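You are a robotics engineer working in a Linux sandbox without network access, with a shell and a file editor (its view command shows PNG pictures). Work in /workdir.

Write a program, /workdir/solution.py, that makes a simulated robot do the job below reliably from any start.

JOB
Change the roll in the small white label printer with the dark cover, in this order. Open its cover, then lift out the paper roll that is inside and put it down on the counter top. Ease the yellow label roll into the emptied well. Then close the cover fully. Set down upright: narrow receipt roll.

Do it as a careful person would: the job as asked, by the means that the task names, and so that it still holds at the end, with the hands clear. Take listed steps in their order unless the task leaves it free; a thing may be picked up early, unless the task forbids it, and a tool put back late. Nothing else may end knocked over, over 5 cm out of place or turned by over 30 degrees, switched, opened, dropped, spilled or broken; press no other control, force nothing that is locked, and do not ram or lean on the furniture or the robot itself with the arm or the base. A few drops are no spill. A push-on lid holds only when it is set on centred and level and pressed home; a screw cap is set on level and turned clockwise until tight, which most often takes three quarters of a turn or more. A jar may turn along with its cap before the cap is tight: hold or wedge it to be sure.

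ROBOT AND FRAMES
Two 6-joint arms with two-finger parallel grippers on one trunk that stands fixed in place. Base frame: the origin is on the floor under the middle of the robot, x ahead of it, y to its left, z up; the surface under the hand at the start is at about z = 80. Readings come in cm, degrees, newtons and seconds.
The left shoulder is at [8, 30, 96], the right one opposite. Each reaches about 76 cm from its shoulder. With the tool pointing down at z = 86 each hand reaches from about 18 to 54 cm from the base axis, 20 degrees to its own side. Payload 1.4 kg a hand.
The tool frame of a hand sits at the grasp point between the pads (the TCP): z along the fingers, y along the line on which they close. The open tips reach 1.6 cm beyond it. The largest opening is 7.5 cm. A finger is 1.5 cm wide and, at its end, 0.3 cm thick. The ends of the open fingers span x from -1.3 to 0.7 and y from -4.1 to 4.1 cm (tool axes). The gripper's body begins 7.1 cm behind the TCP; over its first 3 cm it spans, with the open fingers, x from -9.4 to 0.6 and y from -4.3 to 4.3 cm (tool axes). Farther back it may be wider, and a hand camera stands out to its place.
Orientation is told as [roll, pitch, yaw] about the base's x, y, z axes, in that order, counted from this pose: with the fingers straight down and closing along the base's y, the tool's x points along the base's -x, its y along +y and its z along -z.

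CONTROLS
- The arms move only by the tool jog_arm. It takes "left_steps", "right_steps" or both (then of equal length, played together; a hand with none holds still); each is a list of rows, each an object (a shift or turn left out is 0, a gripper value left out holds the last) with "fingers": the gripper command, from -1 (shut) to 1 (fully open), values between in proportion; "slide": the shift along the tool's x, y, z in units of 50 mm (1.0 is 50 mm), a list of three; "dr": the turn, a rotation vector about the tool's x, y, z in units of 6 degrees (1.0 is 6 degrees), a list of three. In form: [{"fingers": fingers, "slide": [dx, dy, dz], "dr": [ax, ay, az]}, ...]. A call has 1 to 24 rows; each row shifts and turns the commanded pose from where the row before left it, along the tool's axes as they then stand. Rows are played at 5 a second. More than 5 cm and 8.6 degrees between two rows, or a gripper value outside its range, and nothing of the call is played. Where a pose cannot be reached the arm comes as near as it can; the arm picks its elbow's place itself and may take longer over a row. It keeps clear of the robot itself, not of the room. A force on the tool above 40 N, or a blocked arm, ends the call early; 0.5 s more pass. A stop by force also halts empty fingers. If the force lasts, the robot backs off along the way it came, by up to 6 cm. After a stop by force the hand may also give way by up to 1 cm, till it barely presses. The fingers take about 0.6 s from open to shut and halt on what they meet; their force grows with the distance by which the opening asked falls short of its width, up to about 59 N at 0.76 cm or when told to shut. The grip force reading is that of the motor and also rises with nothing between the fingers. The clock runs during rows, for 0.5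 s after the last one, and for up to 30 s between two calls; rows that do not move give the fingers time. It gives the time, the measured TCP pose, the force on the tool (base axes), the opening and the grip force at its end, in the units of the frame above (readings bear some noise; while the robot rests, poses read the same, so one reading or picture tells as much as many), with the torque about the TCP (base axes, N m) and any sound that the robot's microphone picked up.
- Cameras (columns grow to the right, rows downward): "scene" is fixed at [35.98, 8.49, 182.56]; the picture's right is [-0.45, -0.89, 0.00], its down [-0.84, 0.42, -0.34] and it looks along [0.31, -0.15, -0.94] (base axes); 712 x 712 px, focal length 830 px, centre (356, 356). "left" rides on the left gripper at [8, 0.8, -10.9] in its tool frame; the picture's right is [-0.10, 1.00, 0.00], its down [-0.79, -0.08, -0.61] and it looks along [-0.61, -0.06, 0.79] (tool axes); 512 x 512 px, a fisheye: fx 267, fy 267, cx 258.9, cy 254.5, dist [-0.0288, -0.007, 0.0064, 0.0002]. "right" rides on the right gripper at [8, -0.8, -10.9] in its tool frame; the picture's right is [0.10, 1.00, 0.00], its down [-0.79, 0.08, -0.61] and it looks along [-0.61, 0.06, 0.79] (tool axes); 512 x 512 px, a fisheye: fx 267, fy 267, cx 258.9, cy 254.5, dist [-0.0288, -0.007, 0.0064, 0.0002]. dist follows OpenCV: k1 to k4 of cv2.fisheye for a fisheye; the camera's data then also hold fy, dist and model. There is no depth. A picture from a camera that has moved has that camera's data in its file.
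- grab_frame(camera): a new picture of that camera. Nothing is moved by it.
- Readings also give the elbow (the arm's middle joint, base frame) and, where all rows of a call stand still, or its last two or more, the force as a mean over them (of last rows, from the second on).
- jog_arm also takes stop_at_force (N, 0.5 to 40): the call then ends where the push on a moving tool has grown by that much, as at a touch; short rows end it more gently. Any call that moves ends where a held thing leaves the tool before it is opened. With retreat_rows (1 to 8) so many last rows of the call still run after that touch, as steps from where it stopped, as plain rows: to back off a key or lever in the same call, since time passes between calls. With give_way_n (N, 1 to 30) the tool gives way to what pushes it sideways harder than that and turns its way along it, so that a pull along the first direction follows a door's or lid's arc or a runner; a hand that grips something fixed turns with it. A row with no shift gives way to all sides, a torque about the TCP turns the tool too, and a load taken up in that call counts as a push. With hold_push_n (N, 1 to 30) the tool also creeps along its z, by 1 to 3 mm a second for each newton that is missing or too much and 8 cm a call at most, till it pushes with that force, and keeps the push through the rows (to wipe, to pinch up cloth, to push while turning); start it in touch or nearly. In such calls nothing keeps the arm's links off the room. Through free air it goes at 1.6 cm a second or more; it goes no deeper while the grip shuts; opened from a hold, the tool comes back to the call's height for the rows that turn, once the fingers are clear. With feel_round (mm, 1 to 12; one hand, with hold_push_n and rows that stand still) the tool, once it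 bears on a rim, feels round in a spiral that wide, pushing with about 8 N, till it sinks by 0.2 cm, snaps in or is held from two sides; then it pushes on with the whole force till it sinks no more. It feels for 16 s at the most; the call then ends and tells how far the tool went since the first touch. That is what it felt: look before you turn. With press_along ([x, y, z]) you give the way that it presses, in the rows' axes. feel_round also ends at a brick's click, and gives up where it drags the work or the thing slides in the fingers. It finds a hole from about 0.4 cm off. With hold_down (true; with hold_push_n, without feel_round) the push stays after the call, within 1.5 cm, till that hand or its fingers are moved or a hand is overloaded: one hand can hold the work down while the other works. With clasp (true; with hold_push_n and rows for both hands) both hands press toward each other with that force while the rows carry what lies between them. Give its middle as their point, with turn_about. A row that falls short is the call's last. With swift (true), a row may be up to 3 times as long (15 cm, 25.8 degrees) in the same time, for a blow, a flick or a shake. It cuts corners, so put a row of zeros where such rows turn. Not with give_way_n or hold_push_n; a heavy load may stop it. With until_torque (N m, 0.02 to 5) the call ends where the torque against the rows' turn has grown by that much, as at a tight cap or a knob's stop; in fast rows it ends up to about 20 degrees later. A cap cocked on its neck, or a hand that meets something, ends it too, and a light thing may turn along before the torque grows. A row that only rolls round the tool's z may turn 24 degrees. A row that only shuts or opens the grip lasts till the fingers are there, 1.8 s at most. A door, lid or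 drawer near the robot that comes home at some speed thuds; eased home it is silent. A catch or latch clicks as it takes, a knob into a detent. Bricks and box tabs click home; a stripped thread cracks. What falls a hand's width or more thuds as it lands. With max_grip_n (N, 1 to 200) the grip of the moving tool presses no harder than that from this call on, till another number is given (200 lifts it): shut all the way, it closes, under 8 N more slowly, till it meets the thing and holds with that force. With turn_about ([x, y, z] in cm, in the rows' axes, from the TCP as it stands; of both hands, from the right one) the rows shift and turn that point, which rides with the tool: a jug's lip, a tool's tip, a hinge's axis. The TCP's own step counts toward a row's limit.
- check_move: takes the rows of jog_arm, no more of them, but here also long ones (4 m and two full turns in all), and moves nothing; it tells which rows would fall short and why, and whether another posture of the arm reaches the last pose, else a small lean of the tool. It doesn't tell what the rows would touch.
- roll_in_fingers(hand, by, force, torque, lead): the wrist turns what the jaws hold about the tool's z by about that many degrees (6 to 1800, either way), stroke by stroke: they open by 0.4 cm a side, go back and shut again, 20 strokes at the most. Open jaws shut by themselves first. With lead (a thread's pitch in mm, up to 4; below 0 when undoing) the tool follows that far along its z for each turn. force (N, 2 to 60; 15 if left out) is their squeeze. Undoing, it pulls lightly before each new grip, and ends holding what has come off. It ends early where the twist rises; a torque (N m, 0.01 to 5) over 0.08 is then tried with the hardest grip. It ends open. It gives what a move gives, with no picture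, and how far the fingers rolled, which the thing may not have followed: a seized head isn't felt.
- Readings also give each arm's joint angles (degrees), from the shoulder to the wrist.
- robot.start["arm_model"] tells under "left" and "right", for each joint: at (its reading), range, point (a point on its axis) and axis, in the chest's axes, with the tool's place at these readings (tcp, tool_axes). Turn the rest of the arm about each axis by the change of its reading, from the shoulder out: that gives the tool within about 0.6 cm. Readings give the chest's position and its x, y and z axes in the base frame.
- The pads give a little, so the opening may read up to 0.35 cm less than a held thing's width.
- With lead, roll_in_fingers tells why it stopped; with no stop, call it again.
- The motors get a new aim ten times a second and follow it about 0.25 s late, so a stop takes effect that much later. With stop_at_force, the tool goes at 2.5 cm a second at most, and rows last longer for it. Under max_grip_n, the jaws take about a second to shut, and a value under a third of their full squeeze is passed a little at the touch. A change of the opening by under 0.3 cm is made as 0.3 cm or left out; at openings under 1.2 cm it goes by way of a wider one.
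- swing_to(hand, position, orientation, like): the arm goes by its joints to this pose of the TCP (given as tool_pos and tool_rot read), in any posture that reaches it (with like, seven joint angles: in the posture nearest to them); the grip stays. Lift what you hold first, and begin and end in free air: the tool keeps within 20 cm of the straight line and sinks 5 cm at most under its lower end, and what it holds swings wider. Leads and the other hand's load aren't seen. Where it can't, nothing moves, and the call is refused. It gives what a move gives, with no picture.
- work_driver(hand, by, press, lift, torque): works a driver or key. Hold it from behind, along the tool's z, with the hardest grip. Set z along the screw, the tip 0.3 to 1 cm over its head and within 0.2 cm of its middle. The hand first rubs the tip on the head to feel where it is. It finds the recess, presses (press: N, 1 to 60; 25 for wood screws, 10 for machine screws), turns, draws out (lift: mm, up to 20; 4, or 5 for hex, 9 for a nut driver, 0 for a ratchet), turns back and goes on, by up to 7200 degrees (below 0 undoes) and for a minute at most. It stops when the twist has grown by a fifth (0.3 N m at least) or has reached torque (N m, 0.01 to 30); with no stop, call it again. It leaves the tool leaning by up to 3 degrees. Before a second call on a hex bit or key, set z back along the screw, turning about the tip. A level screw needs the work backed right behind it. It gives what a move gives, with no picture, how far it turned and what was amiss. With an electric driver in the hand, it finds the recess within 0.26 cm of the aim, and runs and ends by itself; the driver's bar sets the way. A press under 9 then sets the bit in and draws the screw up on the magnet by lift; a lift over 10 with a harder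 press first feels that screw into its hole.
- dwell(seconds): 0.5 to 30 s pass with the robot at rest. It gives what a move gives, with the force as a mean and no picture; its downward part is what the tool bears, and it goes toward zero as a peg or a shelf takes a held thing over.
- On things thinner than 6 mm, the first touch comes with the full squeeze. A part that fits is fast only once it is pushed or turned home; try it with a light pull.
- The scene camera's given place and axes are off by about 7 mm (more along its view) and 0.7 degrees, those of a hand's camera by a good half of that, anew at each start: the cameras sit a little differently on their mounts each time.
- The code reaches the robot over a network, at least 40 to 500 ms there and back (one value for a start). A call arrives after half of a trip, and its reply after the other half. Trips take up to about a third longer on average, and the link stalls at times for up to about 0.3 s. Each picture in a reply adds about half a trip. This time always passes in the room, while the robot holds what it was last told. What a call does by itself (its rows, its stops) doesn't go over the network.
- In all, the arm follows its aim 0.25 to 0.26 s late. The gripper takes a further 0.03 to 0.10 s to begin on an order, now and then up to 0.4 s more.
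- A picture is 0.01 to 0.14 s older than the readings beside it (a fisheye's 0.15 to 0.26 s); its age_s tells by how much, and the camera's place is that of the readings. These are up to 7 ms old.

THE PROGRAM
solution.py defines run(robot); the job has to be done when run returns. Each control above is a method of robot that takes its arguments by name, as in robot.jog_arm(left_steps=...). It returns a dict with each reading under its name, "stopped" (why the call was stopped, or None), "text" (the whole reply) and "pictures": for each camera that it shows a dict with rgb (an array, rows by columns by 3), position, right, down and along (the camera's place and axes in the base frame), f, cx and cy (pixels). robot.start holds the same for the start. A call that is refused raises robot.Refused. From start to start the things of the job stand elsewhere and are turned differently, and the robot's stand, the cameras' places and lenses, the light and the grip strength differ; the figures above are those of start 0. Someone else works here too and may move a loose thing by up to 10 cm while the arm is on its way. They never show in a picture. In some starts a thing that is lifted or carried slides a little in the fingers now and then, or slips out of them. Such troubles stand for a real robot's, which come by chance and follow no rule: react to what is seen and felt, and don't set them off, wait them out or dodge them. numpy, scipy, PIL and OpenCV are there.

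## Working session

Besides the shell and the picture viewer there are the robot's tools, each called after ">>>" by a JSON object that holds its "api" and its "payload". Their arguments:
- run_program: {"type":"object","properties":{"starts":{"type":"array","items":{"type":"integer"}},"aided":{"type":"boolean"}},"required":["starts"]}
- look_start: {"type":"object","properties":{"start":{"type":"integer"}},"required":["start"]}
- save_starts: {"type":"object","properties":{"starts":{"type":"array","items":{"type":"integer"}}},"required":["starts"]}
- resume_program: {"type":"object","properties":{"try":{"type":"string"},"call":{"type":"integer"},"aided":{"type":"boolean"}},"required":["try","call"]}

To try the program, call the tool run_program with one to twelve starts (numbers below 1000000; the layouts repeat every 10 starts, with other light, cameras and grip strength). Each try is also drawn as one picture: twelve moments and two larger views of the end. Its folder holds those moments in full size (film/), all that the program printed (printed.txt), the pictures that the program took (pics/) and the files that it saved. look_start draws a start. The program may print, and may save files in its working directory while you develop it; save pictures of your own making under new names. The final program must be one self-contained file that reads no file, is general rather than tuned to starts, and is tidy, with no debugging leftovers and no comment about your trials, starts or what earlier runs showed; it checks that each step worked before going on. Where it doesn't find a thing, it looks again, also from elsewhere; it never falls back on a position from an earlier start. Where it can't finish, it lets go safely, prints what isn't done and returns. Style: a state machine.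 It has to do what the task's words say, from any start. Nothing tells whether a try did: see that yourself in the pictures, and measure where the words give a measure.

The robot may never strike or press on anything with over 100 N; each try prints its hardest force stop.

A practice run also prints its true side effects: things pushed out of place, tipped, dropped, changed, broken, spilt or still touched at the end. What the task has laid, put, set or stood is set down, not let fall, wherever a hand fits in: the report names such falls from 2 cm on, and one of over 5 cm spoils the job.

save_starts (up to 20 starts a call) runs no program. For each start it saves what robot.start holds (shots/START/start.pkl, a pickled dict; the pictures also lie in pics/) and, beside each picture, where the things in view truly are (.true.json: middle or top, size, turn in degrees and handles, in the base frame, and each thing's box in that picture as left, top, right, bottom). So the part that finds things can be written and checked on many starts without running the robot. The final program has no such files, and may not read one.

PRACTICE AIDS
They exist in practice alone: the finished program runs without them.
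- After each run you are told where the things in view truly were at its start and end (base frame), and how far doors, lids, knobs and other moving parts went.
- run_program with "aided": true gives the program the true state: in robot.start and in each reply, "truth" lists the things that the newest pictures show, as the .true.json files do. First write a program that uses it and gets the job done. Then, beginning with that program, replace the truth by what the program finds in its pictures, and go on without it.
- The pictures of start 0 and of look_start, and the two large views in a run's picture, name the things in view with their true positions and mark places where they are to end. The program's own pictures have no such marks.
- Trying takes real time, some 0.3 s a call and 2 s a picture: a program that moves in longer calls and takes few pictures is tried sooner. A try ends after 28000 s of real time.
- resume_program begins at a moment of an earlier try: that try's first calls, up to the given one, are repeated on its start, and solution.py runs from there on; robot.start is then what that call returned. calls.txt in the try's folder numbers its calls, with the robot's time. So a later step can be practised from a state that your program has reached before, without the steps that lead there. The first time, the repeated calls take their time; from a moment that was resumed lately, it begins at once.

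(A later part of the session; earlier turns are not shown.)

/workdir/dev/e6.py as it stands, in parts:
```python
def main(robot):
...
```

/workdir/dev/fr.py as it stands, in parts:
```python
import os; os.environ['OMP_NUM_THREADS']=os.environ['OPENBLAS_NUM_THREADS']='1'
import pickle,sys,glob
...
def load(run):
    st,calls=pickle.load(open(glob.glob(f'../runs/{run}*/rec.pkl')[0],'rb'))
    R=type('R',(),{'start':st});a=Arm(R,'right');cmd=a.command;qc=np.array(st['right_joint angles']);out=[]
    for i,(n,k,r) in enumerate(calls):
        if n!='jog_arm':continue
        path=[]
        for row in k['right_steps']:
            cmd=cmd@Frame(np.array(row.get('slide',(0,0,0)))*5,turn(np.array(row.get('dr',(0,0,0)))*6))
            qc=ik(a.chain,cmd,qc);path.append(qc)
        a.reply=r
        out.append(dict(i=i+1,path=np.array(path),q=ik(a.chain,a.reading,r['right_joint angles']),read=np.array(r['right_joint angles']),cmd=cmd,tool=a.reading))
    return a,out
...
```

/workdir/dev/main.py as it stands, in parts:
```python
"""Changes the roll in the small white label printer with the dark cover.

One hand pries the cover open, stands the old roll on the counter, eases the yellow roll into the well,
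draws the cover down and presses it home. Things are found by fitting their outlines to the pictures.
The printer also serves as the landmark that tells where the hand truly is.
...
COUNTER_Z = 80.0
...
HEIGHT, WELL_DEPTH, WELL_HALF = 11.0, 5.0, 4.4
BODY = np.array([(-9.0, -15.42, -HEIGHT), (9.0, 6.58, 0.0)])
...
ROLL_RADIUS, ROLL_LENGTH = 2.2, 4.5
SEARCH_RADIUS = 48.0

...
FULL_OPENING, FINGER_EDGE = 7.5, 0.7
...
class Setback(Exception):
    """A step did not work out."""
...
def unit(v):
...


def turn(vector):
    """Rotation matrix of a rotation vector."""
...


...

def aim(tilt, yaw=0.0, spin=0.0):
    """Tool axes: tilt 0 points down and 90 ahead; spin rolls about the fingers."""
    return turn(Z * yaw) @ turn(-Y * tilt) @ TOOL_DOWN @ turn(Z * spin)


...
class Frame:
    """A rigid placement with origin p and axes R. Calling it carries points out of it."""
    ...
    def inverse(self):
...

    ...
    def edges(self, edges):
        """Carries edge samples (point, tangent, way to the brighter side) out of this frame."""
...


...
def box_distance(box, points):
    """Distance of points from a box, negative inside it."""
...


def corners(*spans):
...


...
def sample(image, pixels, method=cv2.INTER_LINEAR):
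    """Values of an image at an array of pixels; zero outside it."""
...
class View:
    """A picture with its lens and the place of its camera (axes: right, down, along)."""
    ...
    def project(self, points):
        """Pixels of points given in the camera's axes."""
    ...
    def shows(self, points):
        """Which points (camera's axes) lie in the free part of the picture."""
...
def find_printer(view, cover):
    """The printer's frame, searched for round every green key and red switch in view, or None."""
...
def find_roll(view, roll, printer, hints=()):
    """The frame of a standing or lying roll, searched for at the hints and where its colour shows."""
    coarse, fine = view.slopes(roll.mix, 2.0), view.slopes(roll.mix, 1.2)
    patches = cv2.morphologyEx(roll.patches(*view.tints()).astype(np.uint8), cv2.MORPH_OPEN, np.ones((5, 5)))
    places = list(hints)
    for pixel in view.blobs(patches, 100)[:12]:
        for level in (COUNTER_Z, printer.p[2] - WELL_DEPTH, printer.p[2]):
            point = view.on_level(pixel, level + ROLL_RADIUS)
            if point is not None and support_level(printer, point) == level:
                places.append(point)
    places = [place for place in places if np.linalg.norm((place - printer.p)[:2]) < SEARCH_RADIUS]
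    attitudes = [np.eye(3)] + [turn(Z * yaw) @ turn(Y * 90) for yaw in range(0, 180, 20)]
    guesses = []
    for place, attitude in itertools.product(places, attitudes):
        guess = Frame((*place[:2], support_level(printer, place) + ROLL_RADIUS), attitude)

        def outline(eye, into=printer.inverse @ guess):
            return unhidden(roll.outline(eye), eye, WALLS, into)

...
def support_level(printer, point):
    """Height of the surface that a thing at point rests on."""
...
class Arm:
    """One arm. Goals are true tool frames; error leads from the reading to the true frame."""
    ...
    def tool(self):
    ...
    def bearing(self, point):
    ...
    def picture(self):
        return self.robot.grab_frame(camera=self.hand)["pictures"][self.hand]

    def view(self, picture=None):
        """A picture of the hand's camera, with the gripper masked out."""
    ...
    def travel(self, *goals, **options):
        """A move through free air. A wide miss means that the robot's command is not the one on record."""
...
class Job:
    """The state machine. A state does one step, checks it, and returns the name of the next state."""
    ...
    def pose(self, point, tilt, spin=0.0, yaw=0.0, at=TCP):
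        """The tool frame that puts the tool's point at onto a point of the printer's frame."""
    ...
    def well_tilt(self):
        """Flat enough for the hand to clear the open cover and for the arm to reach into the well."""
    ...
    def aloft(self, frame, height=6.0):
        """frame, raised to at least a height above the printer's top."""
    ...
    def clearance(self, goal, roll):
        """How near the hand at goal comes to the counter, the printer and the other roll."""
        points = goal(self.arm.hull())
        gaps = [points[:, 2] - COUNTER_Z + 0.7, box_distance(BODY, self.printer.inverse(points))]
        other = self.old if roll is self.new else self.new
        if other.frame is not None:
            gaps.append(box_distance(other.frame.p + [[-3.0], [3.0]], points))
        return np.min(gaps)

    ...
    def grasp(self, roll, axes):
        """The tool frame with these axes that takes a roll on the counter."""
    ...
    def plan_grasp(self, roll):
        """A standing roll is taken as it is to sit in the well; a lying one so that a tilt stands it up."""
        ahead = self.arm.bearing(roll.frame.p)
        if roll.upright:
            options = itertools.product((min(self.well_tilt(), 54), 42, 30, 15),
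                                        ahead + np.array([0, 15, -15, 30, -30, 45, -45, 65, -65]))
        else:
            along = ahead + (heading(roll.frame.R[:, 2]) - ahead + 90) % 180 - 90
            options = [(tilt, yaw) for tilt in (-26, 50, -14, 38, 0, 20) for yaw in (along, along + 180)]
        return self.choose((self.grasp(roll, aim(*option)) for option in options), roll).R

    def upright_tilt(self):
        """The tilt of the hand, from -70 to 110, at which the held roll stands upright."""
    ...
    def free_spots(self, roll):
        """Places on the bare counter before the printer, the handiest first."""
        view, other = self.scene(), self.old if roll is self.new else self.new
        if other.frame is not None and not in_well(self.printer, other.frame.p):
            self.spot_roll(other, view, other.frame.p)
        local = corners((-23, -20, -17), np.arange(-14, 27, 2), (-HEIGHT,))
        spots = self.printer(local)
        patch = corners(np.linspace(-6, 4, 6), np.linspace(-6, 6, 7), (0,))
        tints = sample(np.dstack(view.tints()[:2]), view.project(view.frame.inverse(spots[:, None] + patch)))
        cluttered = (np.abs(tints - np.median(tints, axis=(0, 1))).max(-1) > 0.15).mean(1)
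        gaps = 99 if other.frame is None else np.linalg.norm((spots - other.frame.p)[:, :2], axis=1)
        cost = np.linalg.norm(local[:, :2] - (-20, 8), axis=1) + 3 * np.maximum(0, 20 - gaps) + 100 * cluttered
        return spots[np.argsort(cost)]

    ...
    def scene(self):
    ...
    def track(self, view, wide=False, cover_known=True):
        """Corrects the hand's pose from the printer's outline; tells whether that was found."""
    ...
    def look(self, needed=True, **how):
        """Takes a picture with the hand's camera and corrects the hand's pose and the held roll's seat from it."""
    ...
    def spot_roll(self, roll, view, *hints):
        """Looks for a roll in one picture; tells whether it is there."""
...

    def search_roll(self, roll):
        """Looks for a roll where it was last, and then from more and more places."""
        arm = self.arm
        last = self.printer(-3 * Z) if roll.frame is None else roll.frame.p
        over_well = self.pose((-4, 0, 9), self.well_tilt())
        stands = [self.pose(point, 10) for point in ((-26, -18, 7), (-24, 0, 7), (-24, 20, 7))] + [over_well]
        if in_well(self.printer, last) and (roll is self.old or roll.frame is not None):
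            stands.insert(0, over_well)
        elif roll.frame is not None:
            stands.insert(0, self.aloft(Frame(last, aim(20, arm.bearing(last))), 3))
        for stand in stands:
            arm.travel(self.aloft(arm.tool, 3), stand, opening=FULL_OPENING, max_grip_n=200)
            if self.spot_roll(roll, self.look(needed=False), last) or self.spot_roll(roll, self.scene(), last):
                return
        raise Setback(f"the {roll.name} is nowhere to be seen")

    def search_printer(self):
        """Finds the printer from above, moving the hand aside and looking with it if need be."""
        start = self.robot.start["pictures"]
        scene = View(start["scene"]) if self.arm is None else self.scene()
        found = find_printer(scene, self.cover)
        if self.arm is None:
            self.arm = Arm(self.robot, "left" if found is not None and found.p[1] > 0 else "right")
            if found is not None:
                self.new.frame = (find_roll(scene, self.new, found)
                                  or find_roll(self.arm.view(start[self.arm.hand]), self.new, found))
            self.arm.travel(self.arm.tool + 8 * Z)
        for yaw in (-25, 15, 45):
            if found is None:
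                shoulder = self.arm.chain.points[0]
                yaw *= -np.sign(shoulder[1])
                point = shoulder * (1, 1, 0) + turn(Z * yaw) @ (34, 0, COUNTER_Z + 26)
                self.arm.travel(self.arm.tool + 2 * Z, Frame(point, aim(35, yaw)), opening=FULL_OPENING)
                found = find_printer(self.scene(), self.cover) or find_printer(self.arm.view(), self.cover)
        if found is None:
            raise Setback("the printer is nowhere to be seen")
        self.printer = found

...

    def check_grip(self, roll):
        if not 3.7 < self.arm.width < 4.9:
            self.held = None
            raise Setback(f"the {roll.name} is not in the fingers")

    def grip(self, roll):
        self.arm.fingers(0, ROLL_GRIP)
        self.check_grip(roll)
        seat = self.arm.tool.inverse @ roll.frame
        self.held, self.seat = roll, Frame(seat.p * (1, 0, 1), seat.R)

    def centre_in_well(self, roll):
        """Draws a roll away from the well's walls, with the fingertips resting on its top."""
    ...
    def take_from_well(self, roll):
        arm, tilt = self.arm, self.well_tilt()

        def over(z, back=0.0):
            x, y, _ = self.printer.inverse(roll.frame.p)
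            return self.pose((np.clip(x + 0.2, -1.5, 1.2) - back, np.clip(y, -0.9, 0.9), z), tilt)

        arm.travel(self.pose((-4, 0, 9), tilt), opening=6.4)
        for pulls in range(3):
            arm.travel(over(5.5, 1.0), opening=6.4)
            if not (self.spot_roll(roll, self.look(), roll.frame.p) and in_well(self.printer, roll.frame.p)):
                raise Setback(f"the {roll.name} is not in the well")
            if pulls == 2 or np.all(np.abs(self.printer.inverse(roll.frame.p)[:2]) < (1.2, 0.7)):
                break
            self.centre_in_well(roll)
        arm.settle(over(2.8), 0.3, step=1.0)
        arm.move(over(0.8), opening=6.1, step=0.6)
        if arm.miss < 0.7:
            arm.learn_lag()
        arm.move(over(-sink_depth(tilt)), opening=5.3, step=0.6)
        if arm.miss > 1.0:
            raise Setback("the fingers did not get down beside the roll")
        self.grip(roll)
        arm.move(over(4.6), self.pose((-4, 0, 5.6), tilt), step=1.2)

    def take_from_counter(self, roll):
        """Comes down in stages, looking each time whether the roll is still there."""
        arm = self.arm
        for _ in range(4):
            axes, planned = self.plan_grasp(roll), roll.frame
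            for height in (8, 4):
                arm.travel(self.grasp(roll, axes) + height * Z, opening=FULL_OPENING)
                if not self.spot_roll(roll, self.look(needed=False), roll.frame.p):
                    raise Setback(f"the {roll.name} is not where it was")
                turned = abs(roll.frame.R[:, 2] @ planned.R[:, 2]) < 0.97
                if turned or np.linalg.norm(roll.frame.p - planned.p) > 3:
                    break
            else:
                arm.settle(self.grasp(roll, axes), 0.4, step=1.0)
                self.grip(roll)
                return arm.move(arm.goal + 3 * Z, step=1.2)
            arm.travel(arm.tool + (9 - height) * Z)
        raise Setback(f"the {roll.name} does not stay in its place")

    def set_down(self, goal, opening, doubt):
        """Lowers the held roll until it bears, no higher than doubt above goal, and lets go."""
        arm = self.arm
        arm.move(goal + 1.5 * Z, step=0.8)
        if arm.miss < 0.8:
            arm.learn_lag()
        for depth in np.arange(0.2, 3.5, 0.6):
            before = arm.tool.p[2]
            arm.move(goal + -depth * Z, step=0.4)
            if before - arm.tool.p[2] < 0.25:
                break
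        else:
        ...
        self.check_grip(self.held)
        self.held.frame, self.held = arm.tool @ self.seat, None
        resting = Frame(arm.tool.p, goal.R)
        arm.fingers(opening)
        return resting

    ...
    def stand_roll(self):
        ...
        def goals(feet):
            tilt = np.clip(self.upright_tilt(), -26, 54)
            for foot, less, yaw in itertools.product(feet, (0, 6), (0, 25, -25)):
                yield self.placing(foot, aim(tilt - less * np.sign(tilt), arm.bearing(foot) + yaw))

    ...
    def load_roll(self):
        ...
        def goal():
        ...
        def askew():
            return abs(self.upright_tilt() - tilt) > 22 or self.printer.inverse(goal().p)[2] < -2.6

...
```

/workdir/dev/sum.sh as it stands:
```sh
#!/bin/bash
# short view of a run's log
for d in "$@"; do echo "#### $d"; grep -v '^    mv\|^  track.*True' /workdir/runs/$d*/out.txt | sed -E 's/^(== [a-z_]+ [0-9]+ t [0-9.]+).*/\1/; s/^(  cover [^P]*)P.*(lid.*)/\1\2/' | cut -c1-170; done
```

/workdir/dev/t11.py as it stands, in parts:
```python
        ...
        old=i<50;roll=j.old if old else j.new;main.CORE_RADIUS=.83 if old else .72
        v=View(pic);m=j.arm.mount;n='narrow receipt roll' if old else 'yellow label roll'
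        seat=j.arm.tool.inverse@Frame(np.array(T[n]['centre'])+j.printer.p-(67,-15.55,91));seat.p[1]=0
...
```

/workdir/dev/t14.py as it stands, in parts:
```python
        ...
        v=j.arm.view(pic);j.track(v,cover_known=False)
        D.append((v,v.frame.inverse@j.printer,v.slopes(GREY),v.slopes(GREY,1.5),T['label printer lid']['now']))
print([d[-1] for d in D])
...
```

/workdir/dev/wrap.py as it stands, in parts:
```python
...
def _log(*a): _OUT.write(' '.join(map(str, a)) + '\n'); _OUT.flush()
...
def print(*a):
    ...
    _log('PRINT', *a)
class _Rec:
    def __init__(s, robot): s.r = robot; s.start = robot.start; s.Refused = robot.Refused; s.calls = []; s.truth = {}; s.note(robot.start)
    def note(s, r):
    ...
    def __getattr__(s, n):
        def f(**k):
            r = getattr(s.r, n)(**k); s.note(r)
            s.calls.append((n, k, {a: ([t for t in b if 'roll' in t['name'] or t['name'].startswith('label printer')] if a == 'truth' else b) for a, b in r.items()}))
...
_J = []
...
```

View /workdir/runs/018_start6/film.png

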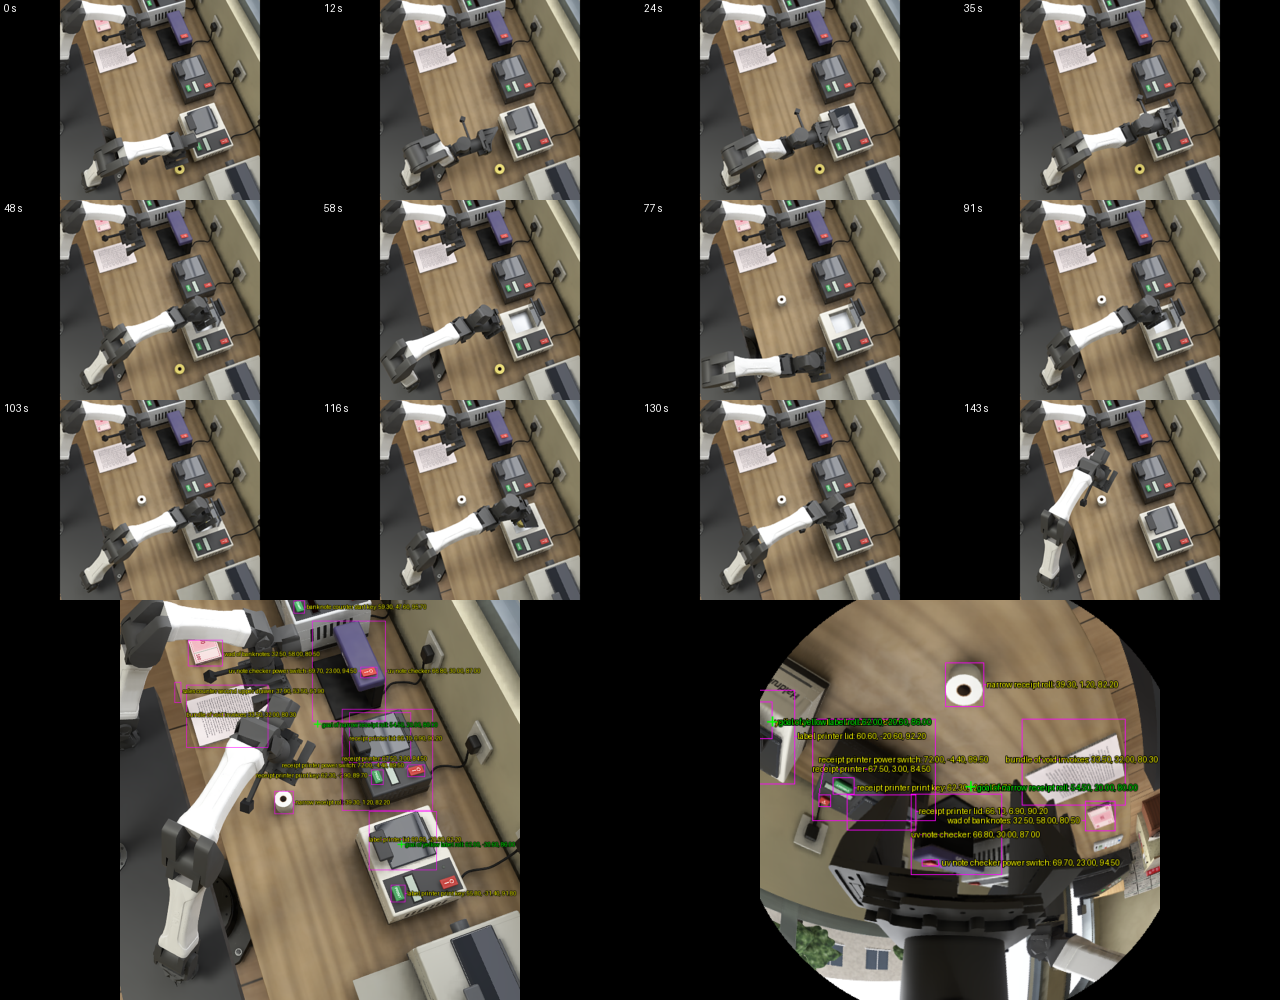

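```bash
cd /workdir/dev && cat > rep.py <<'E'
import os; os.environ['OMP_NUM_THREADS']=os.environ['OPENBLAS_NUM_THREADS']='1'
import pickle,sys,glob,main
from main import *
cv2.setNumThreads(1)
np.set_printoptions(precision=1,suppress=True,linewidth=220)
def replay(run,scene=False):
    "yields (call no, job, picture, truth, ok) with the job's pose tracked"
    st,calls=pickle.load(open(glob.glob(f'../runs/{run}*/rec.pkl')[0],'rb'))
    R=type('R',(),{'start':st});j=Job(R);j.printer=find_printer(View(st['pictures']['scene']),0)
    j.arm=a=Arm(R,'right');T={t['name']:t for t in st.get('truth',[])};first=True
    for i,(n,k,r) in enumerate(calls):
        for t in r.get('truth',[]):T[t['name']]=t
        if n=='jog_arm':a.reply=r
        elif n=='grab_frame' and k['camera']=='right':
            pic=r['pictures']['right'];j.cover=T['label printer lid']['now'] if T else 0
            a.picture=lambda:pic
            ok=j.track(a.view(),wide=first);first=False
            yield i+1,j,pic,T,ok
        elif n=='grab_frame' and scene: yield i+1,j,r['pictures']['scene'],T,None
def paint(view,edges,img=None,col=(0,255,0)):
    S=2
    if img is None: img=cv2.resize((255*(view.rgb/255)**.6).astype('u1'),None,fx=S,fy=S,interpolation=cv2.INTER_CUBIC)
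    for p in view.project(edges[:,0]): cv2.circle(img,tuple(((p+.5)*S).astype(int)),1,col,-1)
    return img
def rel(T,n):
    P=Frame(np.array(T['label printer']['centre'])+[0,0,5.5],turn(Z*(T['label printer']['yaw']+90)))@Frame((0,4.45,0))
    return P.inverse(T[n]['centre'])
E
cat > t15.py <<'E'
from rep import *
n=collections.Counter()
for run in sys.argv[1:]:
  for i,j,pic,T,ok in replay(run,True):
    v=View(pic) if ok is None else j.arm.view(pic)
    for roll,nm in ((j.old,'narrow receipt roll'),(j.new,'yellow label roll')):
        t=rel(T,nm)
        if 3.7<j.arm.width<4.9 and np.linalg.norm(j.printer(t)-j.arm.tool.p)<3: continue
        f=find_roll(v,roll,j.printer)
        vis=v.shows(v.frame.inverse(j.printer(t[None])))[0] and (t[0]<-9 or j.cover>70 and ok is not None and j.arm.tool.p[2]>99)
        if f is None:
            n[roll.name,'miss' if vis else 'none']+=1
            if vis and 'v' in os.environ.get('V',''): print(run,i,roll.name,'MISS',t,'scene' if ok is None else j.printer.inverse(j.arm.tool.p))
        elif np.linalg.norm((j.printer.inverse(f.p)-t)[:2])>3 or (abs(f.R[2,2])>.9)!=(T[nm].get('tilt',0)<20):
            n[roll.name,'false']+=1;print(run,i,roll.name,'FALSE','scene' if ok is None else 'hand',j.printer.inverse(f.p),'up' if f.R[2,2]>.9 else 'lying',t)
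        else: n[roll.name,'ok']+=1
print(n)
E
(python3 t15.py 016_start0 016_start1 017_start2 017_start3 017_start4 > /tmp/o1 & python3 t15.py 017_start5 017_start6 018_start7 018_start8 018_start9 > /tmp/o2; wait); cat /tmp/o1 /tmp/o2 | cut -c1-200 | tail -60
```

```text
016_start0 7 yellow roll FALSE hand [-28.6  -7.6  -8.9] lying [-28.6  -7.6  -8.8]
016_start1 11 old roll FALSE hand [35.2 24.6 -8.9] lying [ 0.  -0.1 -2.8]
017_start3 51 old roll FALSE hand [28.6  1.  -8.9] lying [-19.4  22.4  -8.8]
017_start4 11 old roll FALSE hand [33.5 24.5 -8.8] lying [ 0.  -0.  -2.8]
017_start4 62 old roll FALSE hand [-18.5  29.5  -8.7] lying [-20.   26.4  -8.8]
Counter({('yellow roll', 'none'): 64, ('old roll', 'none'): 53, ('old roll', 'ok'): 38, ('yellow roll', 'ok'): 38, ('old roll', 'miss'): 17, ('yellow roll', 'miss'): 4, ('old roll', 'false'): 4, ('yel
017_start5 11 old roll FALSE hand [34.2 25.  -8.8] lying [ 0.  -0.  -2.8]
017_start6 11 old roll FALSE hand [34.4 24.6 -9. ] lying [ 0.  -0.1 -2.8]
018_start8 11 old roll FALSE hand [34.  23.8 -9. ] lying [ 0.  -0.1 -2.8]
018_start8 97 old roll FALSE hand [14.9 22.3 -8.9] lying [-22.4  10.6  -8.8]
Counter({('yellow roll', 'none'): 72, ('old roll', 'none'): 71, ('yellow roll', 'ok'): 51, ('old roll', 'ok'): 37, ('old roll', 'miss'): 21, ('old roll', 'false'): 4, ('yellow roll', 'miss'): 4})
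```

```bash
cd /workdir/dev && V=v python3 t15.py 016_start0 017_start3 018_start8 | cut -c1-150
```

```text
016_start0 7 yellow roll FALSE hand [-28.6  -7.6  -8.9] lying [-28.6  -7.6  -8.8]
016_start0 30 old roll MISS [ 0.  -0.  -2.8] [-10.5  -6.8  11.1]
016_start0 32 old roll MISS [ 0.  -0.  -2.8] [-4.   0.3  9. ]
016_start0 42 yellow roll MISS [-28.6  -7.6  -8.8] scene
016_start0 59 old roll MISS [-19.8  10.1  -8.8] [-28.2  -7.5  -3.9]
016_start0 63 old roll MISS [-19.8  10.1  -8.8] [-28.4  -7.4  -5.3]
017_start3 7 yellow roll MISS [-21.5   1.4  -8.8] [-16.   -0.2   8.1]
017_start3 32 old roll MISS [ 0.   0.1 -2.8] [-4.5 -0.2  8.5]
017_start3 41 yellow roll MISS [-21.5   1.4  -8.8] scene
017_start3 51 old roll FALSE hand [28.6  1.  -8.9] lying [-19.4  22.4  -8.8]
017_start3 56 old roll MISS [-19.4  22.4  -8.8] [-21.    1.6   0.4]
017_start3 58 old roll MISS [-19.4  22.4  -8.8] [-21.1   1.5  -3.6]
017_start3 62 old roll MISS [-19.4  22.4  -8.8] [-21.5   1.3  -5. ]
018_start8 11 old roll FALSE hand [34.  23.8 -9. ] lying [ 0.  -0.1 -2.8]
018_start8 30 old roll MISS [ 0.  -0.1 -2.8] [-11.   -6.8  11.3]
018_start8 32 old roll MISS [ 0.  -0.1 -2.8] [-4.4 -0.2  8.6]
018_start8 44 yellow roll MISS [-14.4  -9.6  -8.8] scene
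018_start8 97 old roll FALSE hand [14.9 22.3 -8.9] lying [-22.4  10.6  -8.8]
Counter({('old roll', 'none'): 37, ('yellow roll', 'none'): 37, ('yellow roll', 'ok'): 22, ('old roll', 'ok'): 17, ('old roll', 'miss'): 10, ('yellow 
```

```bash
cd /workdir && python3 - <<'E'
s=open('dev/main.py').read()
def rep(a,b,n=1):
    global s
    assert s.count(a)>=1,a
    s=s.replace(a,b)
rep("SEARCH_RADIUS = 48.0","SEARCH_AREA = np.array([(-45.0, -45.0, -HEIGHT), (8.0, 45.0, 5.0)])  # in the printer's frame")
rep("places = [place for place in places if np.linalg.norm((place - printer.p)[:2]) < SEARCH_RADIUS]",
    "places = [place for place in places if box_distance(SEARCH_AREA, printer.inverse(place)) < 1]")
a=s.index('    def search_roll'); b=s.index('    def search_printer')
s=s[:a]+'''    def search_roll(self, roll):
        """Looks for a roll where it was last, and then from more and more places."""
        arm, well = self.arm, self.printer(-3 * Z)
        last = roll.frame.p if roll.frame is not None else well if roll is self.old else self.printer((-22, 0, -9))
        x, y = np.clip(self.printer.inverse(last)[:2], (-30, -20), (-16, 30))
        stands = [self.pose((*place, 6), 15, yaw=arm.bearing(self.printer((*place, 0))))
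                  for place in ((x, y), (-26, -18), (-24, 20), (-20, 0))]
        stands.insert(0 if support_level(self.printer, last) > COUNTER_Z else 1, self.pose((-4, 0, 9), self.well_tilt()))
        hints = (last, well) if self.cover > 45 else (last,)
        for stand in stands:
            arm.travel(self.aloft(arm.tool, 5), stand, opening=FULL_OPENING, max_grip_n=200)
            if self.spot_roll(roll, self.look(needed=False), *hints) or self.spot_roll(roll, self.scene(), *hints):
                return
        raise Setback(f"the {roll.name} is nowhere to be seen")

'''+s[b:]
rep('''        if not 3.7 < self.arm.width < 4.9:
            self.held = None
''','''        if not 3.7 < self.arm.width < 4.9:
            self.note_release()
''')
rep('''    def check_grip(self, roll):''','''    def note_release(self):
        if self.held:
            self.held.frame, self.held = self.arm.tool @ self.seat, None

    def check_grip(self, roll):''')
rep("        self.held.frame, self.held = arm.tool @ self.seat, None\n        resting","        self.note_release()\n        resting")
rep('''        seat = self.arm.tool.inverse @ roll.frame
        self.held, self.seat = roll, Frame(seat.p * (1, 0, 1), seat.R)
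''','''        seat = self.arm.tool.inverse @ roll.frame
        core = Y if abs(seat.R[1, 2]) > 0.7 else unit(seat.R[:, 2] * (1, 0, 1))
        self.held, self.seat = roll, Frame(seat.p * (1, 0, 1), turn_onto(core))
''')
rep('''def aim(tilt''','''def turn_onto(axis):
    """A rotation matrix that takes Z to axis."""
    return turn(unit(np.cross(Z, axis) + 1e-9 * Y) * np.degrees(np.arccos(np.clip(axis[2], -1, 1))))


def aim(tilt''')
rep("if arm.miss > 1.0:\n            raise Setback(\"the fingers did not get down","if arm.miss > 1.6:\n            raise Setback(\"the fingers did not get down")
# free spots
a=s.index('        patch = corners(np.linspace(-6, 4, 6)'); b=s.index('        gaps = 99 if')
s=s[:a]+'''        patches = spots[:, None] + corners(np.linspace(-6, 4, 6), np.linspace(-6, 6, 7), (0,))
        odd = True
        for view in (view, View(self.robot.start["pictures"]["scene"])):
            tints = sample(np.dstack(view.tints()[:2]), view.project(view.frame.inverse(patches)))
            odd &= np.abs(tints - np.median(tints, axis=(0, 1))).max(-1) > 0.15
'''+s[b:]
rep("100 * cluttered","100 * odd.mean(1)")
rep('''"""Places on the bare counter before the printer, the handiest first."""''','''"""Places on the bare counter before the printer, the handiest first.

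        The arm hides some of the counter, so a patch counts as bare if it looks so now or did at the start."""''')
rep("box_distance(BODY, self.printer.inverse(points))]","box_distance(BODY - 0.7 * Z, self.printer.inverse(points))]")
rep('''            options = [(tilt, yaw) for tilt in (-26, 50, -14, 38, 0, 20) for yaw in (along, along + 180)]
''','''            options = [(tilt, along + yaw) for tilt in (-26, 50, -14, 38, 0, 20) for yaw in (0, 180)]
            options += [(tilt, along + yaw) for tilt in (35, 50, 15) for yaw in (90, -90)]
''')
rep('''            tilt = np.clip(self.upright_tilt(), -26, 54)
            for foot, less, yaw in itertools.product(feet, (0, 6), (0, 25, -25)):
''','''            by_ends = abs(self.seat.R[1, 2]) > 0.7
            tilt = 10 if by_ends else np.clip(self.upright_tilt(), -26, 54)
            for foot, less, yaw in itertools.product(feet, (0, 6), (75, -75) if by_ends else (0, 25, -25)):
''')
rep('''            for height in (8, 4):
                arm.travel(self.grasp(roll, axes) + height * Z''','''            arm.travel(self.aloft(self.grasp(roll, axes), arm.tool.p[2] - self.printer.p[2]), rest=0)
            for height in (8, 4):
                arm.travel(self.grasp(roll, axes) + height * Z''')
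rep("return abs(self.upright_tilt() - tilt) > 22 or","return abs((goal() @ self.seat).R[2, 2]) < 0.92 or")
open('dev/main.py','w').write(s)
w=open('dev/wrap.py').read()
w=w.replace("            r = getattr(s.r, n)(**k); s.note(r)","            r = _inject(s, k) if n == 'jog_arm' else getattr(s.r, n)(**k); s.note(r)")
w=w.replace("class _Rec:",'''_DROPS = 0
_st = {}
def _inject(s, k):
    j = _J[0]
    if 'rng' not in _st: _st['rng'] = np.random.default_rng(int(s.start['pictures']['scene']['rgb'].sum()) + int(_time.time()))
    if j.held is None: _st['left'] = None
    elif _st.get(j.held.name, 0) < _DROPS:
        if _st.get('left') is None: _st['left'] = int(_st['rng'].integers(*((7, 26) if j.held is j.old else (6, 22))))
        rows = k['right_steps']
        if _st['left'] < len(rows):
            i = _st['left']; rows = [dict(r) for r in rows[:i + 2]]; rows[i]['fingers'] = 0.6
            _st[j.held.name] = _st.get(j.held.name, 0) + 1; _st['left'] = None
            r = dict(s.r.jog_arm(right_steps=rows)); p0 = j.arm.reply
            j.arm.reply = r; _log('DROP', j.held.name, j.printer.inverse(j.arm.tool.p)); c = j.arm.reading
            r = dict(s.r.jog_arm(right_steps=[{'fingers': -0.2}] + [{'slide': [0, 0, 0]}] * 2)); r['stopped'] = 'injected drop'
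            return r
        _st['left'] -= len(rows)
    return s.r.jog_arm(**k)
class _Rec:''')
open('dev/wrap.py','w').write(w)
E
cat > dev/mk.sh <<'E'
#!/bin/bash
# builds a practice solution; $1 = forced drops per roll
cd /workdir; cat dev/main.py dev/wrap.py | sed "s/^_DROPS = 0/_DROPS = ${1:-0}/" > solution.py; python3 -m py_compile solution.py
E
chmod +x dev/mk.sh; dev/mk.sh 1
```

```text
(no output)
```

>>> {"api": "run_program", "payload": {"starts": [10,11,13], "aided": true}}

```text
start 10: the program ran to its end; ended at 250 s after 181 calls; force stops 0; side effects: receipt printer roll tipped; receipt printer roll was dropped, not set down; narrow receipt roll was let fall 5 cm into its place; picture: runs/019_start10/film.png
truly, at the start (base frame, cm): label printer lid middle [65.6, -15.6, 92.2], turned to -0.0 degrees (shut 0.0, open 79.0); narrow receipt roll middle [67.0, -15.6, 88.2], turned 90.0 degrees; sales counter top top [59.5, 25.0, 80.0], turned -90.0 degrees; yellow label roll middle [38.4, -23.1, 82.2], turned -30.0 degrees; label printer well top [67.0, -15.6, 86.0], turned -90.0 degrees; bundle of void invoices middle [38.5, 37.0, 80.3], turned -90.0 degrees; label printer print key middle [60.8, -26.4, 91.7], slid to -0.0 (shut 0.0, open 0.4); label printer middle [67.0, -20.0, 85.5], turned -90.0 degrees; fresh ribbon cassette middle [35.5, -59.0, 81.4], turned -90.0 degrees; label printer power switch middle [72.5, -27.9, 91.5], turned to -7.0 degrees (shut -7.0, open 7.0); wad of banknotes middle [37.5, 63.0, 80.5], turned -90.0 degrees; banknote counter start key middle [64.3, 52.6, 95.7], slid to -0.0 (shut 0.0, open 0.4); uv note checker power switch middle [74.7, 28.0, 94.5], turned to -7.0 degrees (shut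 -7.0, open 7.0); uv note checker middle [71.8, 35.0, 87.0], turned -90.0 degrees; receipt printer lid middle [71.1, 11.9, 90.2], turned to -0.0 degrees (shut 0.0, open 79.0); receipt printer print key middle [67.3, 2.1, 89.7], slid to -0.0 (shut 0.0, open 0.4)
truly, at the end (base frame, cm): 
truly, parts that move: label printer lid turns from 0 (shut) to 79 (open) degrees: -0 at the start, -0 to 83.7 on the way, 83.4 at the end; label printer print key slides from 0 (shut) to 4 (open) mm: -0 at the start, -0 to -0 on the way, -0 at the end; label printer power switch turns from -7 (shut) to 7 (open) degrees: -7 at the start, -7 to -7 on the way, -7 at the end; banknote counter start key slides from 0 (shut) to 4 (open) mm: -0 at the start, -0 to -0 on the way, -0 at the end; uv note checker power switch turns from -7 (shut) to 7 (open) degrees: -7 at the start, -7 to -7 on the way, -7 at the end; receipt printer lid turns from 0 (shut) to 79 (open) degrees: -0 at the start, -0 to -0 on the way, -0 at the end; receipt printer print key slides from 0 (shut) to 4 (open) mm: -0 at the start, -0 to -0 on the way, -0 at the end; dot matrix invoice printer lid turns from 0 (shut) to 79 (open) degrees: -0 at the start, -0 to -0 on the way, -0 at the end
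stand_roll: the move was cut short (injected drop)
recover: the old roll is not in the fingers
stand_roll: the move was cut short (stopped in row 6 (right hand): the held thing left the tool; the commanded pose is now the measured one)
recover: the old roll is not in the fingers
load_roll: the move was cut short (injected drop)
recover: the yellow roll is not in the fingers
take_roll: the move was cut short (stopped in row 5 (right hand): the held thing left the tool; the commanded pose is now the measured one)
recover: the yellow roll is not in the fingers
The roll is changed and the cover is shut.

start 11: the program ran to its end; ended at 218 s after 158 calls; force stops 0; side effects: receipt printer roll was dropped, not set down; label printer roll was dropped, not set down; narrow receipt roll was let fall 8 cm into its place; yellow label roll was let fall 5 cm into its place; picture: runs/019_start11/film.png
truly, at the start (base frame, cm): label printer lid middle [60.6, -20.6, 92.2], turned to -0.0 degrees (shut 0.0, open 79.0); narrow receipt roll middle [62.0, -20.6, 88.2], turned 90.0 degrees; sales counter top top [54.5, 20.0, 80.0], turned -90.0 degrees; yellow label roll middle [44.7, -31.5, 82.2], turned 144.0 degrees; label printer well top [62.0, -20.6, 86.0], turned -90.0 degrees; bundle of void invoices middle [33.5, 32.0, 80.3], turned -90.0 degrees; label printer print key middle [55.8, -31.4, 91.7], slid to -0.0 (shut 0.0, open 0.4); label printer middle [62.0, -25.0, 85.5], turned -90.0 degrees; banknote counter start key middle [59.3, 47.6, 95.7], slid to -0.0 (shut 0.0, open 0.4); label printer power switch middle [67.5, -32.9, 91.5], turned to -7.0 degrees (shut -7.0, open 7.0); wad of banknotes middle [32.5, 58.0, 80.5], turned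 -90.0 degrees; uv note checker middle [66.8, 30.0, 87.0], turned -90.0 degrees; uv note checker power switch middle [69.7, 23.0, 94.5], turned to -7.0 degrees (shut -7.0, open 7.0); receipt printer lid middle [66.1, 6.9, 90.2], turned to -0.0 degrees (shut 0.0, open 79.0); receipt printer print key middle [62.3, -2.9, 89.7], slid to -0.0 (shut 0.0, open 0.4); fresh ribbon cassette middle [30.5, -64.0, 81.4], turned -90.0 degrees
truly, at the end (base frame, cm): label printer lid middle [60.6, -20.5, 92.2], turned to -0.0 degrees (shut 0.0, open 79.0); narrow receipt roll middle [42.4, -12.5, 82.2], turned 98.0 degrees; sales counter top top [54.5, 20.0, 80.0], turned -90.0 degrees; yellow label roll middle [62.3, -20.4, 88.2], turned 151.0 degrees; label printer well top [62.0, -20.5, 86.0], turned -90.0 degrees; bundle of void invoices middle [33.5, 32.0, 80.3], turned -90.0 degrees; label printer print key middle [55.8, -31.4, 91.8], slid to -0.0 (shut 0.0, open 0.4); receipt printer print key middle [62.3, -2.9, 89.7], slid to -0.0 (shut 0.0, open 0.4); label printer middle [62.0, -25.0, 85.5], turned -90.0 degrees; banknote counter start key middle [59.3, 47.6, 95.7], slid to -0.0 (shut 0.0, open 0.4); wad of banknotes middle [32.5, 58.0, 80.5], turned -90.0 degrees; uv note checker middle [66.8, 30.0, 87.0], turned -90.0 degrees; uv note checker power switch middle [69.7, 23.0, 94.5], turned to -7.0 degrees (shut -7.0, open 7.0); label printer power switch middle [67.5, -32.9, 91.5], turned to -7.0 degrees (shut -7.0, open 7.0); receipt printer power switch middle [72.0, -4.4, 89.5], turned to -7.0 degrees (shut -7.0, open 7.0); receipt printer lid middle [66.1, 6.9, 90.2], turned to -0.0 degrees (shut 0.0, open 79.0)
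truly, parts that move: label printer lid turns from 0 (shut) to 79 (open) degrees: -0 at the start, -0 to 82.6 on the way, -0 at the end; label printer print key slides from 0 (shut) to 4 (open) mm: -0 at the start, -0 to -0 on the way, -0 at the end; banknote counter start key slides from 0 (shut) to 4 (open) mm: -0 at the start, -0 to -0 on the way, -0 at the end; label printer power switch turns from -7 (shut) to 7 (open) degrees: -7 at the start, -7 to -7 on the way, -7 at the end; uv note checker power switch turns from -7 (shut) to 7 (open) degrees: -7 at the start, -7 to -7 on the way, -7 at the end; receipt printer lid turns from 0 (shut) to 79 (open) degrees: -0 at the start, -0 to -0 on the way, -0 at the end; receipt printer print key slides from 0 (shut) to 4 (open) mm: -0 at the start, -0 to -0 on the way, -0 at the end; dot matrix invoice printer lid turns from 0 (shut) to 79 (open) degrees: -0 at the start, -0 to -0 on the way, -0 at the end
stand_roll: the move was cut short (injected drop)
recover: the old roll is not in the fingers
load_roll: the move was cut short (injected drop)
recover: the yellow roll is not in the fingers
The roll is changed and the cover is shut.

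start 13: the program ran to its end; ended at 232 s after 171 calls; force stops 0; side effects: none; picture: runs/019_start13/film.png
truly, at the start (base frame, cm): label printer lid middle [60.6, -20.6, 92.2], turned to -0.0 degrees (shut 0.0, open 79.0); narrow receipt roll middle [62.0, -20.6, 88.2], turned 90.0 degrees; sales counter top top [54.5, 20.0, 80.0], turned -90.0 degrees; yellow label roll middle [40.5, -19.1, 82.2], turned -112.0 degrees; label printer well top [62.0, -20.6, 86.0], turned -90.0 degrees; bundle of void invoices middle [33.5, 32.0, 80.3], turned -90.0 degrees; label printer print key middle [55.8, -31.4, 91.7], slid to -0.0 (shut 0.0, open 0.4); label printer middle [62.0, -25.0, 85.5], turned -90.0 degrees; banknote counter start key middle [59.3, 47.6, 95.7], slid to -0.0 (shut 0.0, open 0.4); label printer power switch middle [67.5, -32.9, 91.5], turned to -7.0 degrees (shut -7.0, open 7.0); wad of banknotes middle [32.5, 58.0, 80.5], turned -90.0 degrees; uv note checker middle [66.8, 30.0, 87.0], turned -90.0 degrees; uv note checker power switch middle [69.7, 23.0, 94.5], turned to -7.0 degrees (shut -7.0, open 7.0); receipt printer lid middle [66.1, 6.9, 90.2], turned to -0.0 degrees (shut 0.0, open 79.0); receipt printer print key middle [62.3, -2.9, 89.7], slid to -0.0 (shut 0.0, open 0.4); fresh ribbon cassette middle [30.5, -64.0, 81.4], turned -90.0 degrees
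truly, at the end (base frame, cm): label printer lid middle [60.6, -20.6, 92.2], turned to -0.0 degrees (shut 0.0, open 79.0); narrow receipt roll middle [42.4, 1.8, 82.2], turned 135.0 degrees; sales counter top top [54.5, 20.0, 80.0], turned -90.0 degrees; yellow label roll middle [62.2, -20.6, 88.2], turned 2.0 degrees; label printer well top [62.0, -20.6, 86.0], turned -90.0 degrees; bundle of void invoices middle [33.5, 32.0, 80.3], turned -90.0 degrees; receipt printer print key middle [62.3, -2.9, 89.7], slid to -0.0 (shut 0.0, open 0.4); receipt printer lid middle [66.1, 6.9, 90.2], turned to -0.0 degrees (shut 0.0, open 79.0); banknote counter start key middle [59.3, 47.6, 95.7], slid to -0.0 (shut 0.0, open 0.4); receipt printer middle [67.5, 3.0, 84.5], turned -90.0 degrees; wad of banknotes middle [32.5, 58.0, 80.5], turned -90.0 degrees; uv note checker middle [66.8, 30.0, 87.0], turned -90.0 degrees; uv note checker power switch middle [69.7, 23.0, 94.5], turned to -7.0 degrees (shut -7.0, open 7.0); receipt printer power switch middle [72.0, -4.4, 89.5], turned to -7.0 degrees (shut -7.0, open 7.0); label printer middle [62.0, -25.0, 85.5], turned -90.0 degrees; label printer print key middle [55.8, -31.4, 91.8], slid to -0.0 (shut 0.0, open 0.4)
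truly, parts that move: label printer lid turns from 0 (shut) to 79 (open) degrees: -0 at the start, -0 to 82.7 on the way, -0 at the end; label printer print key slides from 0 (shut) to 4 (open) mm: -0 at the start, -0 to -0 on the way, -0 at the end; banknote counter start key slides from 0 (shut) to 4 (open) mm: -0 at the start, -0 to -0 on the way, -0 at the end; label printer power switch turns from -7 (shut) to 7 (open) degrees: -7 at the start, -7 to -7 on the way, -7 at the end; uv note checker power switch turns from -7 (shut) to 7 (open) degrees: -7 at the start, -7 to -7 on the way, -7 at the end; receipt printer lid turns from 0 (shut) to 79 (open) degrees: -0 at the start, -0 to -0 on the way, -0 at the end; receipt printer print key slides from 0 (shut) to 4 (open) mm: -0 at the start, -0 to -0 on the way, -0 at the end; receipt printer power switch turns from -7 (shut) to 7 (open) degrees: -7 at the start, -7 to -7 on the way, -7 at the end
take_roll: the move was cut short (injected drop)
recover: the old roll is not in the fingers
load_roll: the move was cut short (injected drop)
recover: the yellow roll is not in the fingers
The roll is changed and the cover is shut.
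```

```bash
cd /workdir && dev/sum.sh 019_start10 | tail -n +9; grep -h "DROP\|== recover" runs/019_start1[013]/out.txt | cut -c1-150
```

```text
  spot 32 old roll hand True 1.00/24 [0.2 0.0 -2.7] up true [0.0 -0.0 -2.8] tilt 0
  spot 35 old roll hand True 0.93/37 [0.0 0.0 -2.7] up true [0.0 -0.0 -2.8] tilt 0
== stand_roll 42 t 59.9
  spot 44 yellow roll scene True 0.87/52 [-28.8 -7.5 -8.8] up true [-28.6 -7.6 -8.8] tilt 0
DROP old roll [-19.6 10.0 -3.8]
PRINT stand_roll: the move was cut short (injected drop)
== recover 46 t 67.2
PRINT recover: the old roll is not in the fingers
== recover 46 t 67.2
== survey 48 t 71.0
  cover 83.4 0.69/48 lid 83.4
== take_roll 53 t 76.2
  spot 55 old roll hand True 0.78/36 [-22.6 5.7 -8.9] LYING 51 true [-22.5 5.7 -9.0] tilt 90
  spot 59 old roll hand True 0.97/58 [-22.5 5.6 -8.9] LYING 51 true [-22.5 5.7 -9.0] tilt 90
  spot 61 old roll hand True 1.00/60 [-22.5 5.7 -8.9] LYING 51 true [-22.5 5.7 -9.0] tilt 90
== stand_roll 64 t 91.4
  spot 65 yellow roll scene True 0.90/54 [-28.8 -7.5 -8.8] up true [-28.6 -7.6 -8.8] tilt 0
   ! 67 ['stopped in row 6 (right hand): the held thing left the tool; the commanded pose is now the measured one']
PRINT stand_roll: the move was cut short (stopped in row 6 (right hand): the held thing left the tool; the commanded pose is now the measured one)
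== recover 67 t 94.5
PRINT recover: the old roll is not in the fingers
== recover 67 t 94.5
== survey 69 t 98.1
  cover 83.2 0.60/42 lid 83.4
== take_roll 74 t 103.6
  spot 76 old roll hand True 0.98/59 [-22.0 7.2 -8.9] LYING 49 true [-21.9 7.2 -9.0] tilt 90
  spot 80 old roll hand True 0.97/58 [-21.9 7.1 -9.0] LYING 50 true [-21.9 7.2 -9.0] tilt 90
  spot 82 old roll hand True 1.00/60 [-21.8 7.2 -9.0] LYING 49 true [-21.9 7.2 -9.0] tilt 90
== stand_roll 85 t 118.8
  spot 86 yellow roll scene True 0.90/54 [-28.8 -7.5 -8.8] up true [-28.6 -7.6 -8.8] tilt 0
  seat 89 [-0.0 -0.0 0.0] 90 -> None 0.38/23 None true [-20.2 9.8 -5.0] tilt 143
  spot 96 old roll hand True 0.83/50 [-21.2 9.0 -8.9] up true [-19.7 10.0 -8.0] tilt 145
== take_roll 96 t 130.5
  spot 98 yellow roll hand True 0.73/44 [-28.3 -7.7 -9.0] up true [-28.6 -7.6 -8.8] tilt 0
  spot 102 yellow roll hand True 0.83/50 [-28.5 -7.5 -9.0] up true [-28.6 -7.6 -8.8] tilt 0
  spot 104 yellow roll hand True 0.90/54 [-28.2 -7.5 -9.0] up true [-28.6 -7.6 -8.8] tilt 0
== load_roll 107 t 145.5
  seat 108 [0.8 0.0 0.6] 49 -> [0.9 0.0 0.6] 48 0.83/38 [-28.6 -7.6 -6.1] true [-28.6 -7.6 -8.8] tilt 0
  track 108 False 1.00/31 [-1.2 -0.7 -0.8 1.6 0.9 -2.3]
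DROP yellow roll [-24.5 -5.6 4.1]
PRINT load_roll: the move was cut short (injected drop)
== recover 109 t 150.5
PRINT recover: the yellow roll is not in the fingers
== recover 109 t 150.5
== survey 111 t 153.3
  cover 83.3 0.60/42 lid 83.4
== take_roll 116 t 158.2
  spot 118 yellow roll hand True 0.63/38 [-30.6 -7.5 -8.8] up true [-28.6 -7.6 -8.8] tilt 0
  spot 122 yellow roll hand True 0.85/51 [-30.6 -7.4 -9.0] up true [-28.6 -7.6 -8.8] tilt 0
  spot 124 yellow roll hand True 0.93/56 [-30.4 -7.4 -8.9] up true [-28.6 -7.6 -8.8] tilt 0
   ! 127 ['stopped in row 5 (right hand): the held thing left the tool; the commanded pose is now the measured one']
PRINT take_roll: the move was cut short (stopped in row 5 (right hand): the held thing left the tool; the commanded pose is now the measured one)
== recover 127 t 172.9
PRINT recover: the yellow roll is not in the fingers
== recover 127 t 172.9
== survey 129 t 176.9
  cover 83.5 0.67/47 lid 83.4
== take_roll 134 t 182.2
  spot 136 yellow roll hand True 0.78/47 [-30.8 -7.8 -8.9] up true [-28.6 -7.6 -8.8] tilt 0
  spot 140 yellow roll hand True 0.85/51 [-30.9 -7.6 -9.0] up true [-28.6 -7.6 -8.8] tilt 0
  spot 142 yellow roll hand True 0.93/56 [-30.7 -7.6 -8.9] up true [-28.6 -7.6 -8.8] tilt 0
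== load_roll 145 t 197.6
  seat 146 [0.8 -0.0 0.6] 49 -> [0.8 -0.0 0.6] 48 0.78/36 [-31.0 -7.6 -6.0] true [-28.6 -7.6 -8.8] tilt 0
  track 146 False 1.00/32 [-1.2 -0.6 -0.7 1.5 1.3 -2.5]
  seat 148 [0.8 -0.0 0.6] 48 -> None 0.72/33 None true [-28.6 -7.6 -8.8] tilt 0
  seat 150 [0.8 -0.0 0.6] 48 -> [0.9 0.0 0.5] 48 0.80/37 [-0.3 -0.0 3.2] true [-28.6 -7.6 -8.8] tilt 0
  spot 158 yellow roll hand True 0.81/34 [0.7 0.2 -2.8] up true [-28.6 -7.6 -8.8] tilt 0
  cover 83.3 0.60/42 lid 83.4
== draw_cover 160 t 216.5
  cover 2.7 0.59/33 lid 83.4
== latch_cover 166 t 233.7
   ! 173 ['heard: click']
  cover 0.3 0.57/32 lid 83.4
== check 176 t 245.9
  spot 178 old roll hand True 0.87/52 [-21.3 9.0 -8.8] up true [-19.7 10.0 -8.0] tilt 145
PRINT The roll is changed and the cover is shut.
END P[67.0,-20.0,85.5]/0.0 W[47.3,-5.6,83.0]/145 Y[38.4,-23.1,82.2]/0 lid 83.4 cpu 14 calls 179
DROP old roll [-19.6 10.0 -3.8]
== recover 46 t 67.2 P[67.0,-20.0,85.5]/0.0 W[44.5,-9.9,82.0]/90 Y[38.4,-23.1,82.2]/0 lid 83.4
== recover 46 t 67.2 P[67.0,-20.0,85.5]/0.0 W[44.5,-9.9,82.0]/90 Y[38.4,-23.1,82.2]/0 lid 83.4
== recover 67 t 94.5 P[67.0,-20.0,85.5]/0.0 W[45.1,-8.4,82.0]/90 Y[38.4,-23.1,82.2]/0 lid 83.4
== recover 67 t 94.5 P[67.0,-20.0,85.5]/0.0 W[45.1,-8.4,82.0]/90 Y[38.4,-23.1,82.2]/0 lid 83.4
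DROP yellow roll [-24.5 -5.6 4.1]
== recover 109 t 150.5 P[67.0,-20.0,85.5]/0.0 W[47.3,-5.6,83.0]/145 Y[38.4,-23.1,82.2]/0 lid 83.4
== recover 109 t 150.5 P[67.0,-20.0,85.5]/0.0 W[47.3,-5.6,83.0]/145 Y[38.4,-23.1,82.2]/0 lid 83.4
== recover 127 t 172.9 P[67.0,-20.0,85.5]/0.0 W[47.3,-5.6,83.0]/145 Y[38.4,-23.1,82.2]/0 lid 83.4
== recover 127 t 172.9 P[67.0,-20.0,85.5]/0.0 W[47.3,-5.6,83.0]/145 Y[38.4,-23.1,82.2]/0 lid 83.4
DROP old roll [-18.9 8.3 0.5]
== recover 44 t 63.2 P[62.0,-25.0,85.5]/0.0 W[42.4,-17.3,82.2]/0 Y[44.7,-31.5,82.2]/0 lid 82.6
== recover 44 t 63.2 P[62.0,-25.0,85.5]/0.0 W[42.4,-17.3,82.2]/0 Y[44.7,-31.5,82.2]/0 lid 82.6
DROP yellow roll [0.6 0.1 4.3]
== recover 92 t 124.5 P[62.0,-25.0,85.5]/0.0 W[42.4,-12.5,82.2]/0 Y[60.7,-20.5,88.2]/0 lid 82.6
== recover 92 t 124.5 P[62.0,-25.0,85.5]/0.0 W[42.4,-12.5,82.2]/0 Y[60.7,-20.5,88.2]/0 lid 82.6
DROP old roll [-3.9 0.0 5.3]
== recover 40 t 59.2 P[62.0,-25.0,85.5]/0.0 W[59.7,-21.0,88.2]/0 Y[40.5,-19.1,82.2]/0 lid 82.6
== recover 40 t 59.2 P[62.0,-25.0,85.5]/0.0 W[59.7,-21.0,88.2]/0 Y[40.5,-19.1,82.2]/0 lid 82.6
DROP yellow roll [-14.2 0.4 6.0]
== recover 91 t 128.3 P[62.0,-25.0,85.5]/0.0 W[42.4,1.8,82.2]/0 Y[46.8,-15.7,82.0]/90 lid 82.6
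== recover 91 t 128.3 P[62.0,-25.0,85.5]/0.0 W[42.4,1.8,82.2]/0 Y[46.8,-15.7,82.0]/90 lid 82.6
```

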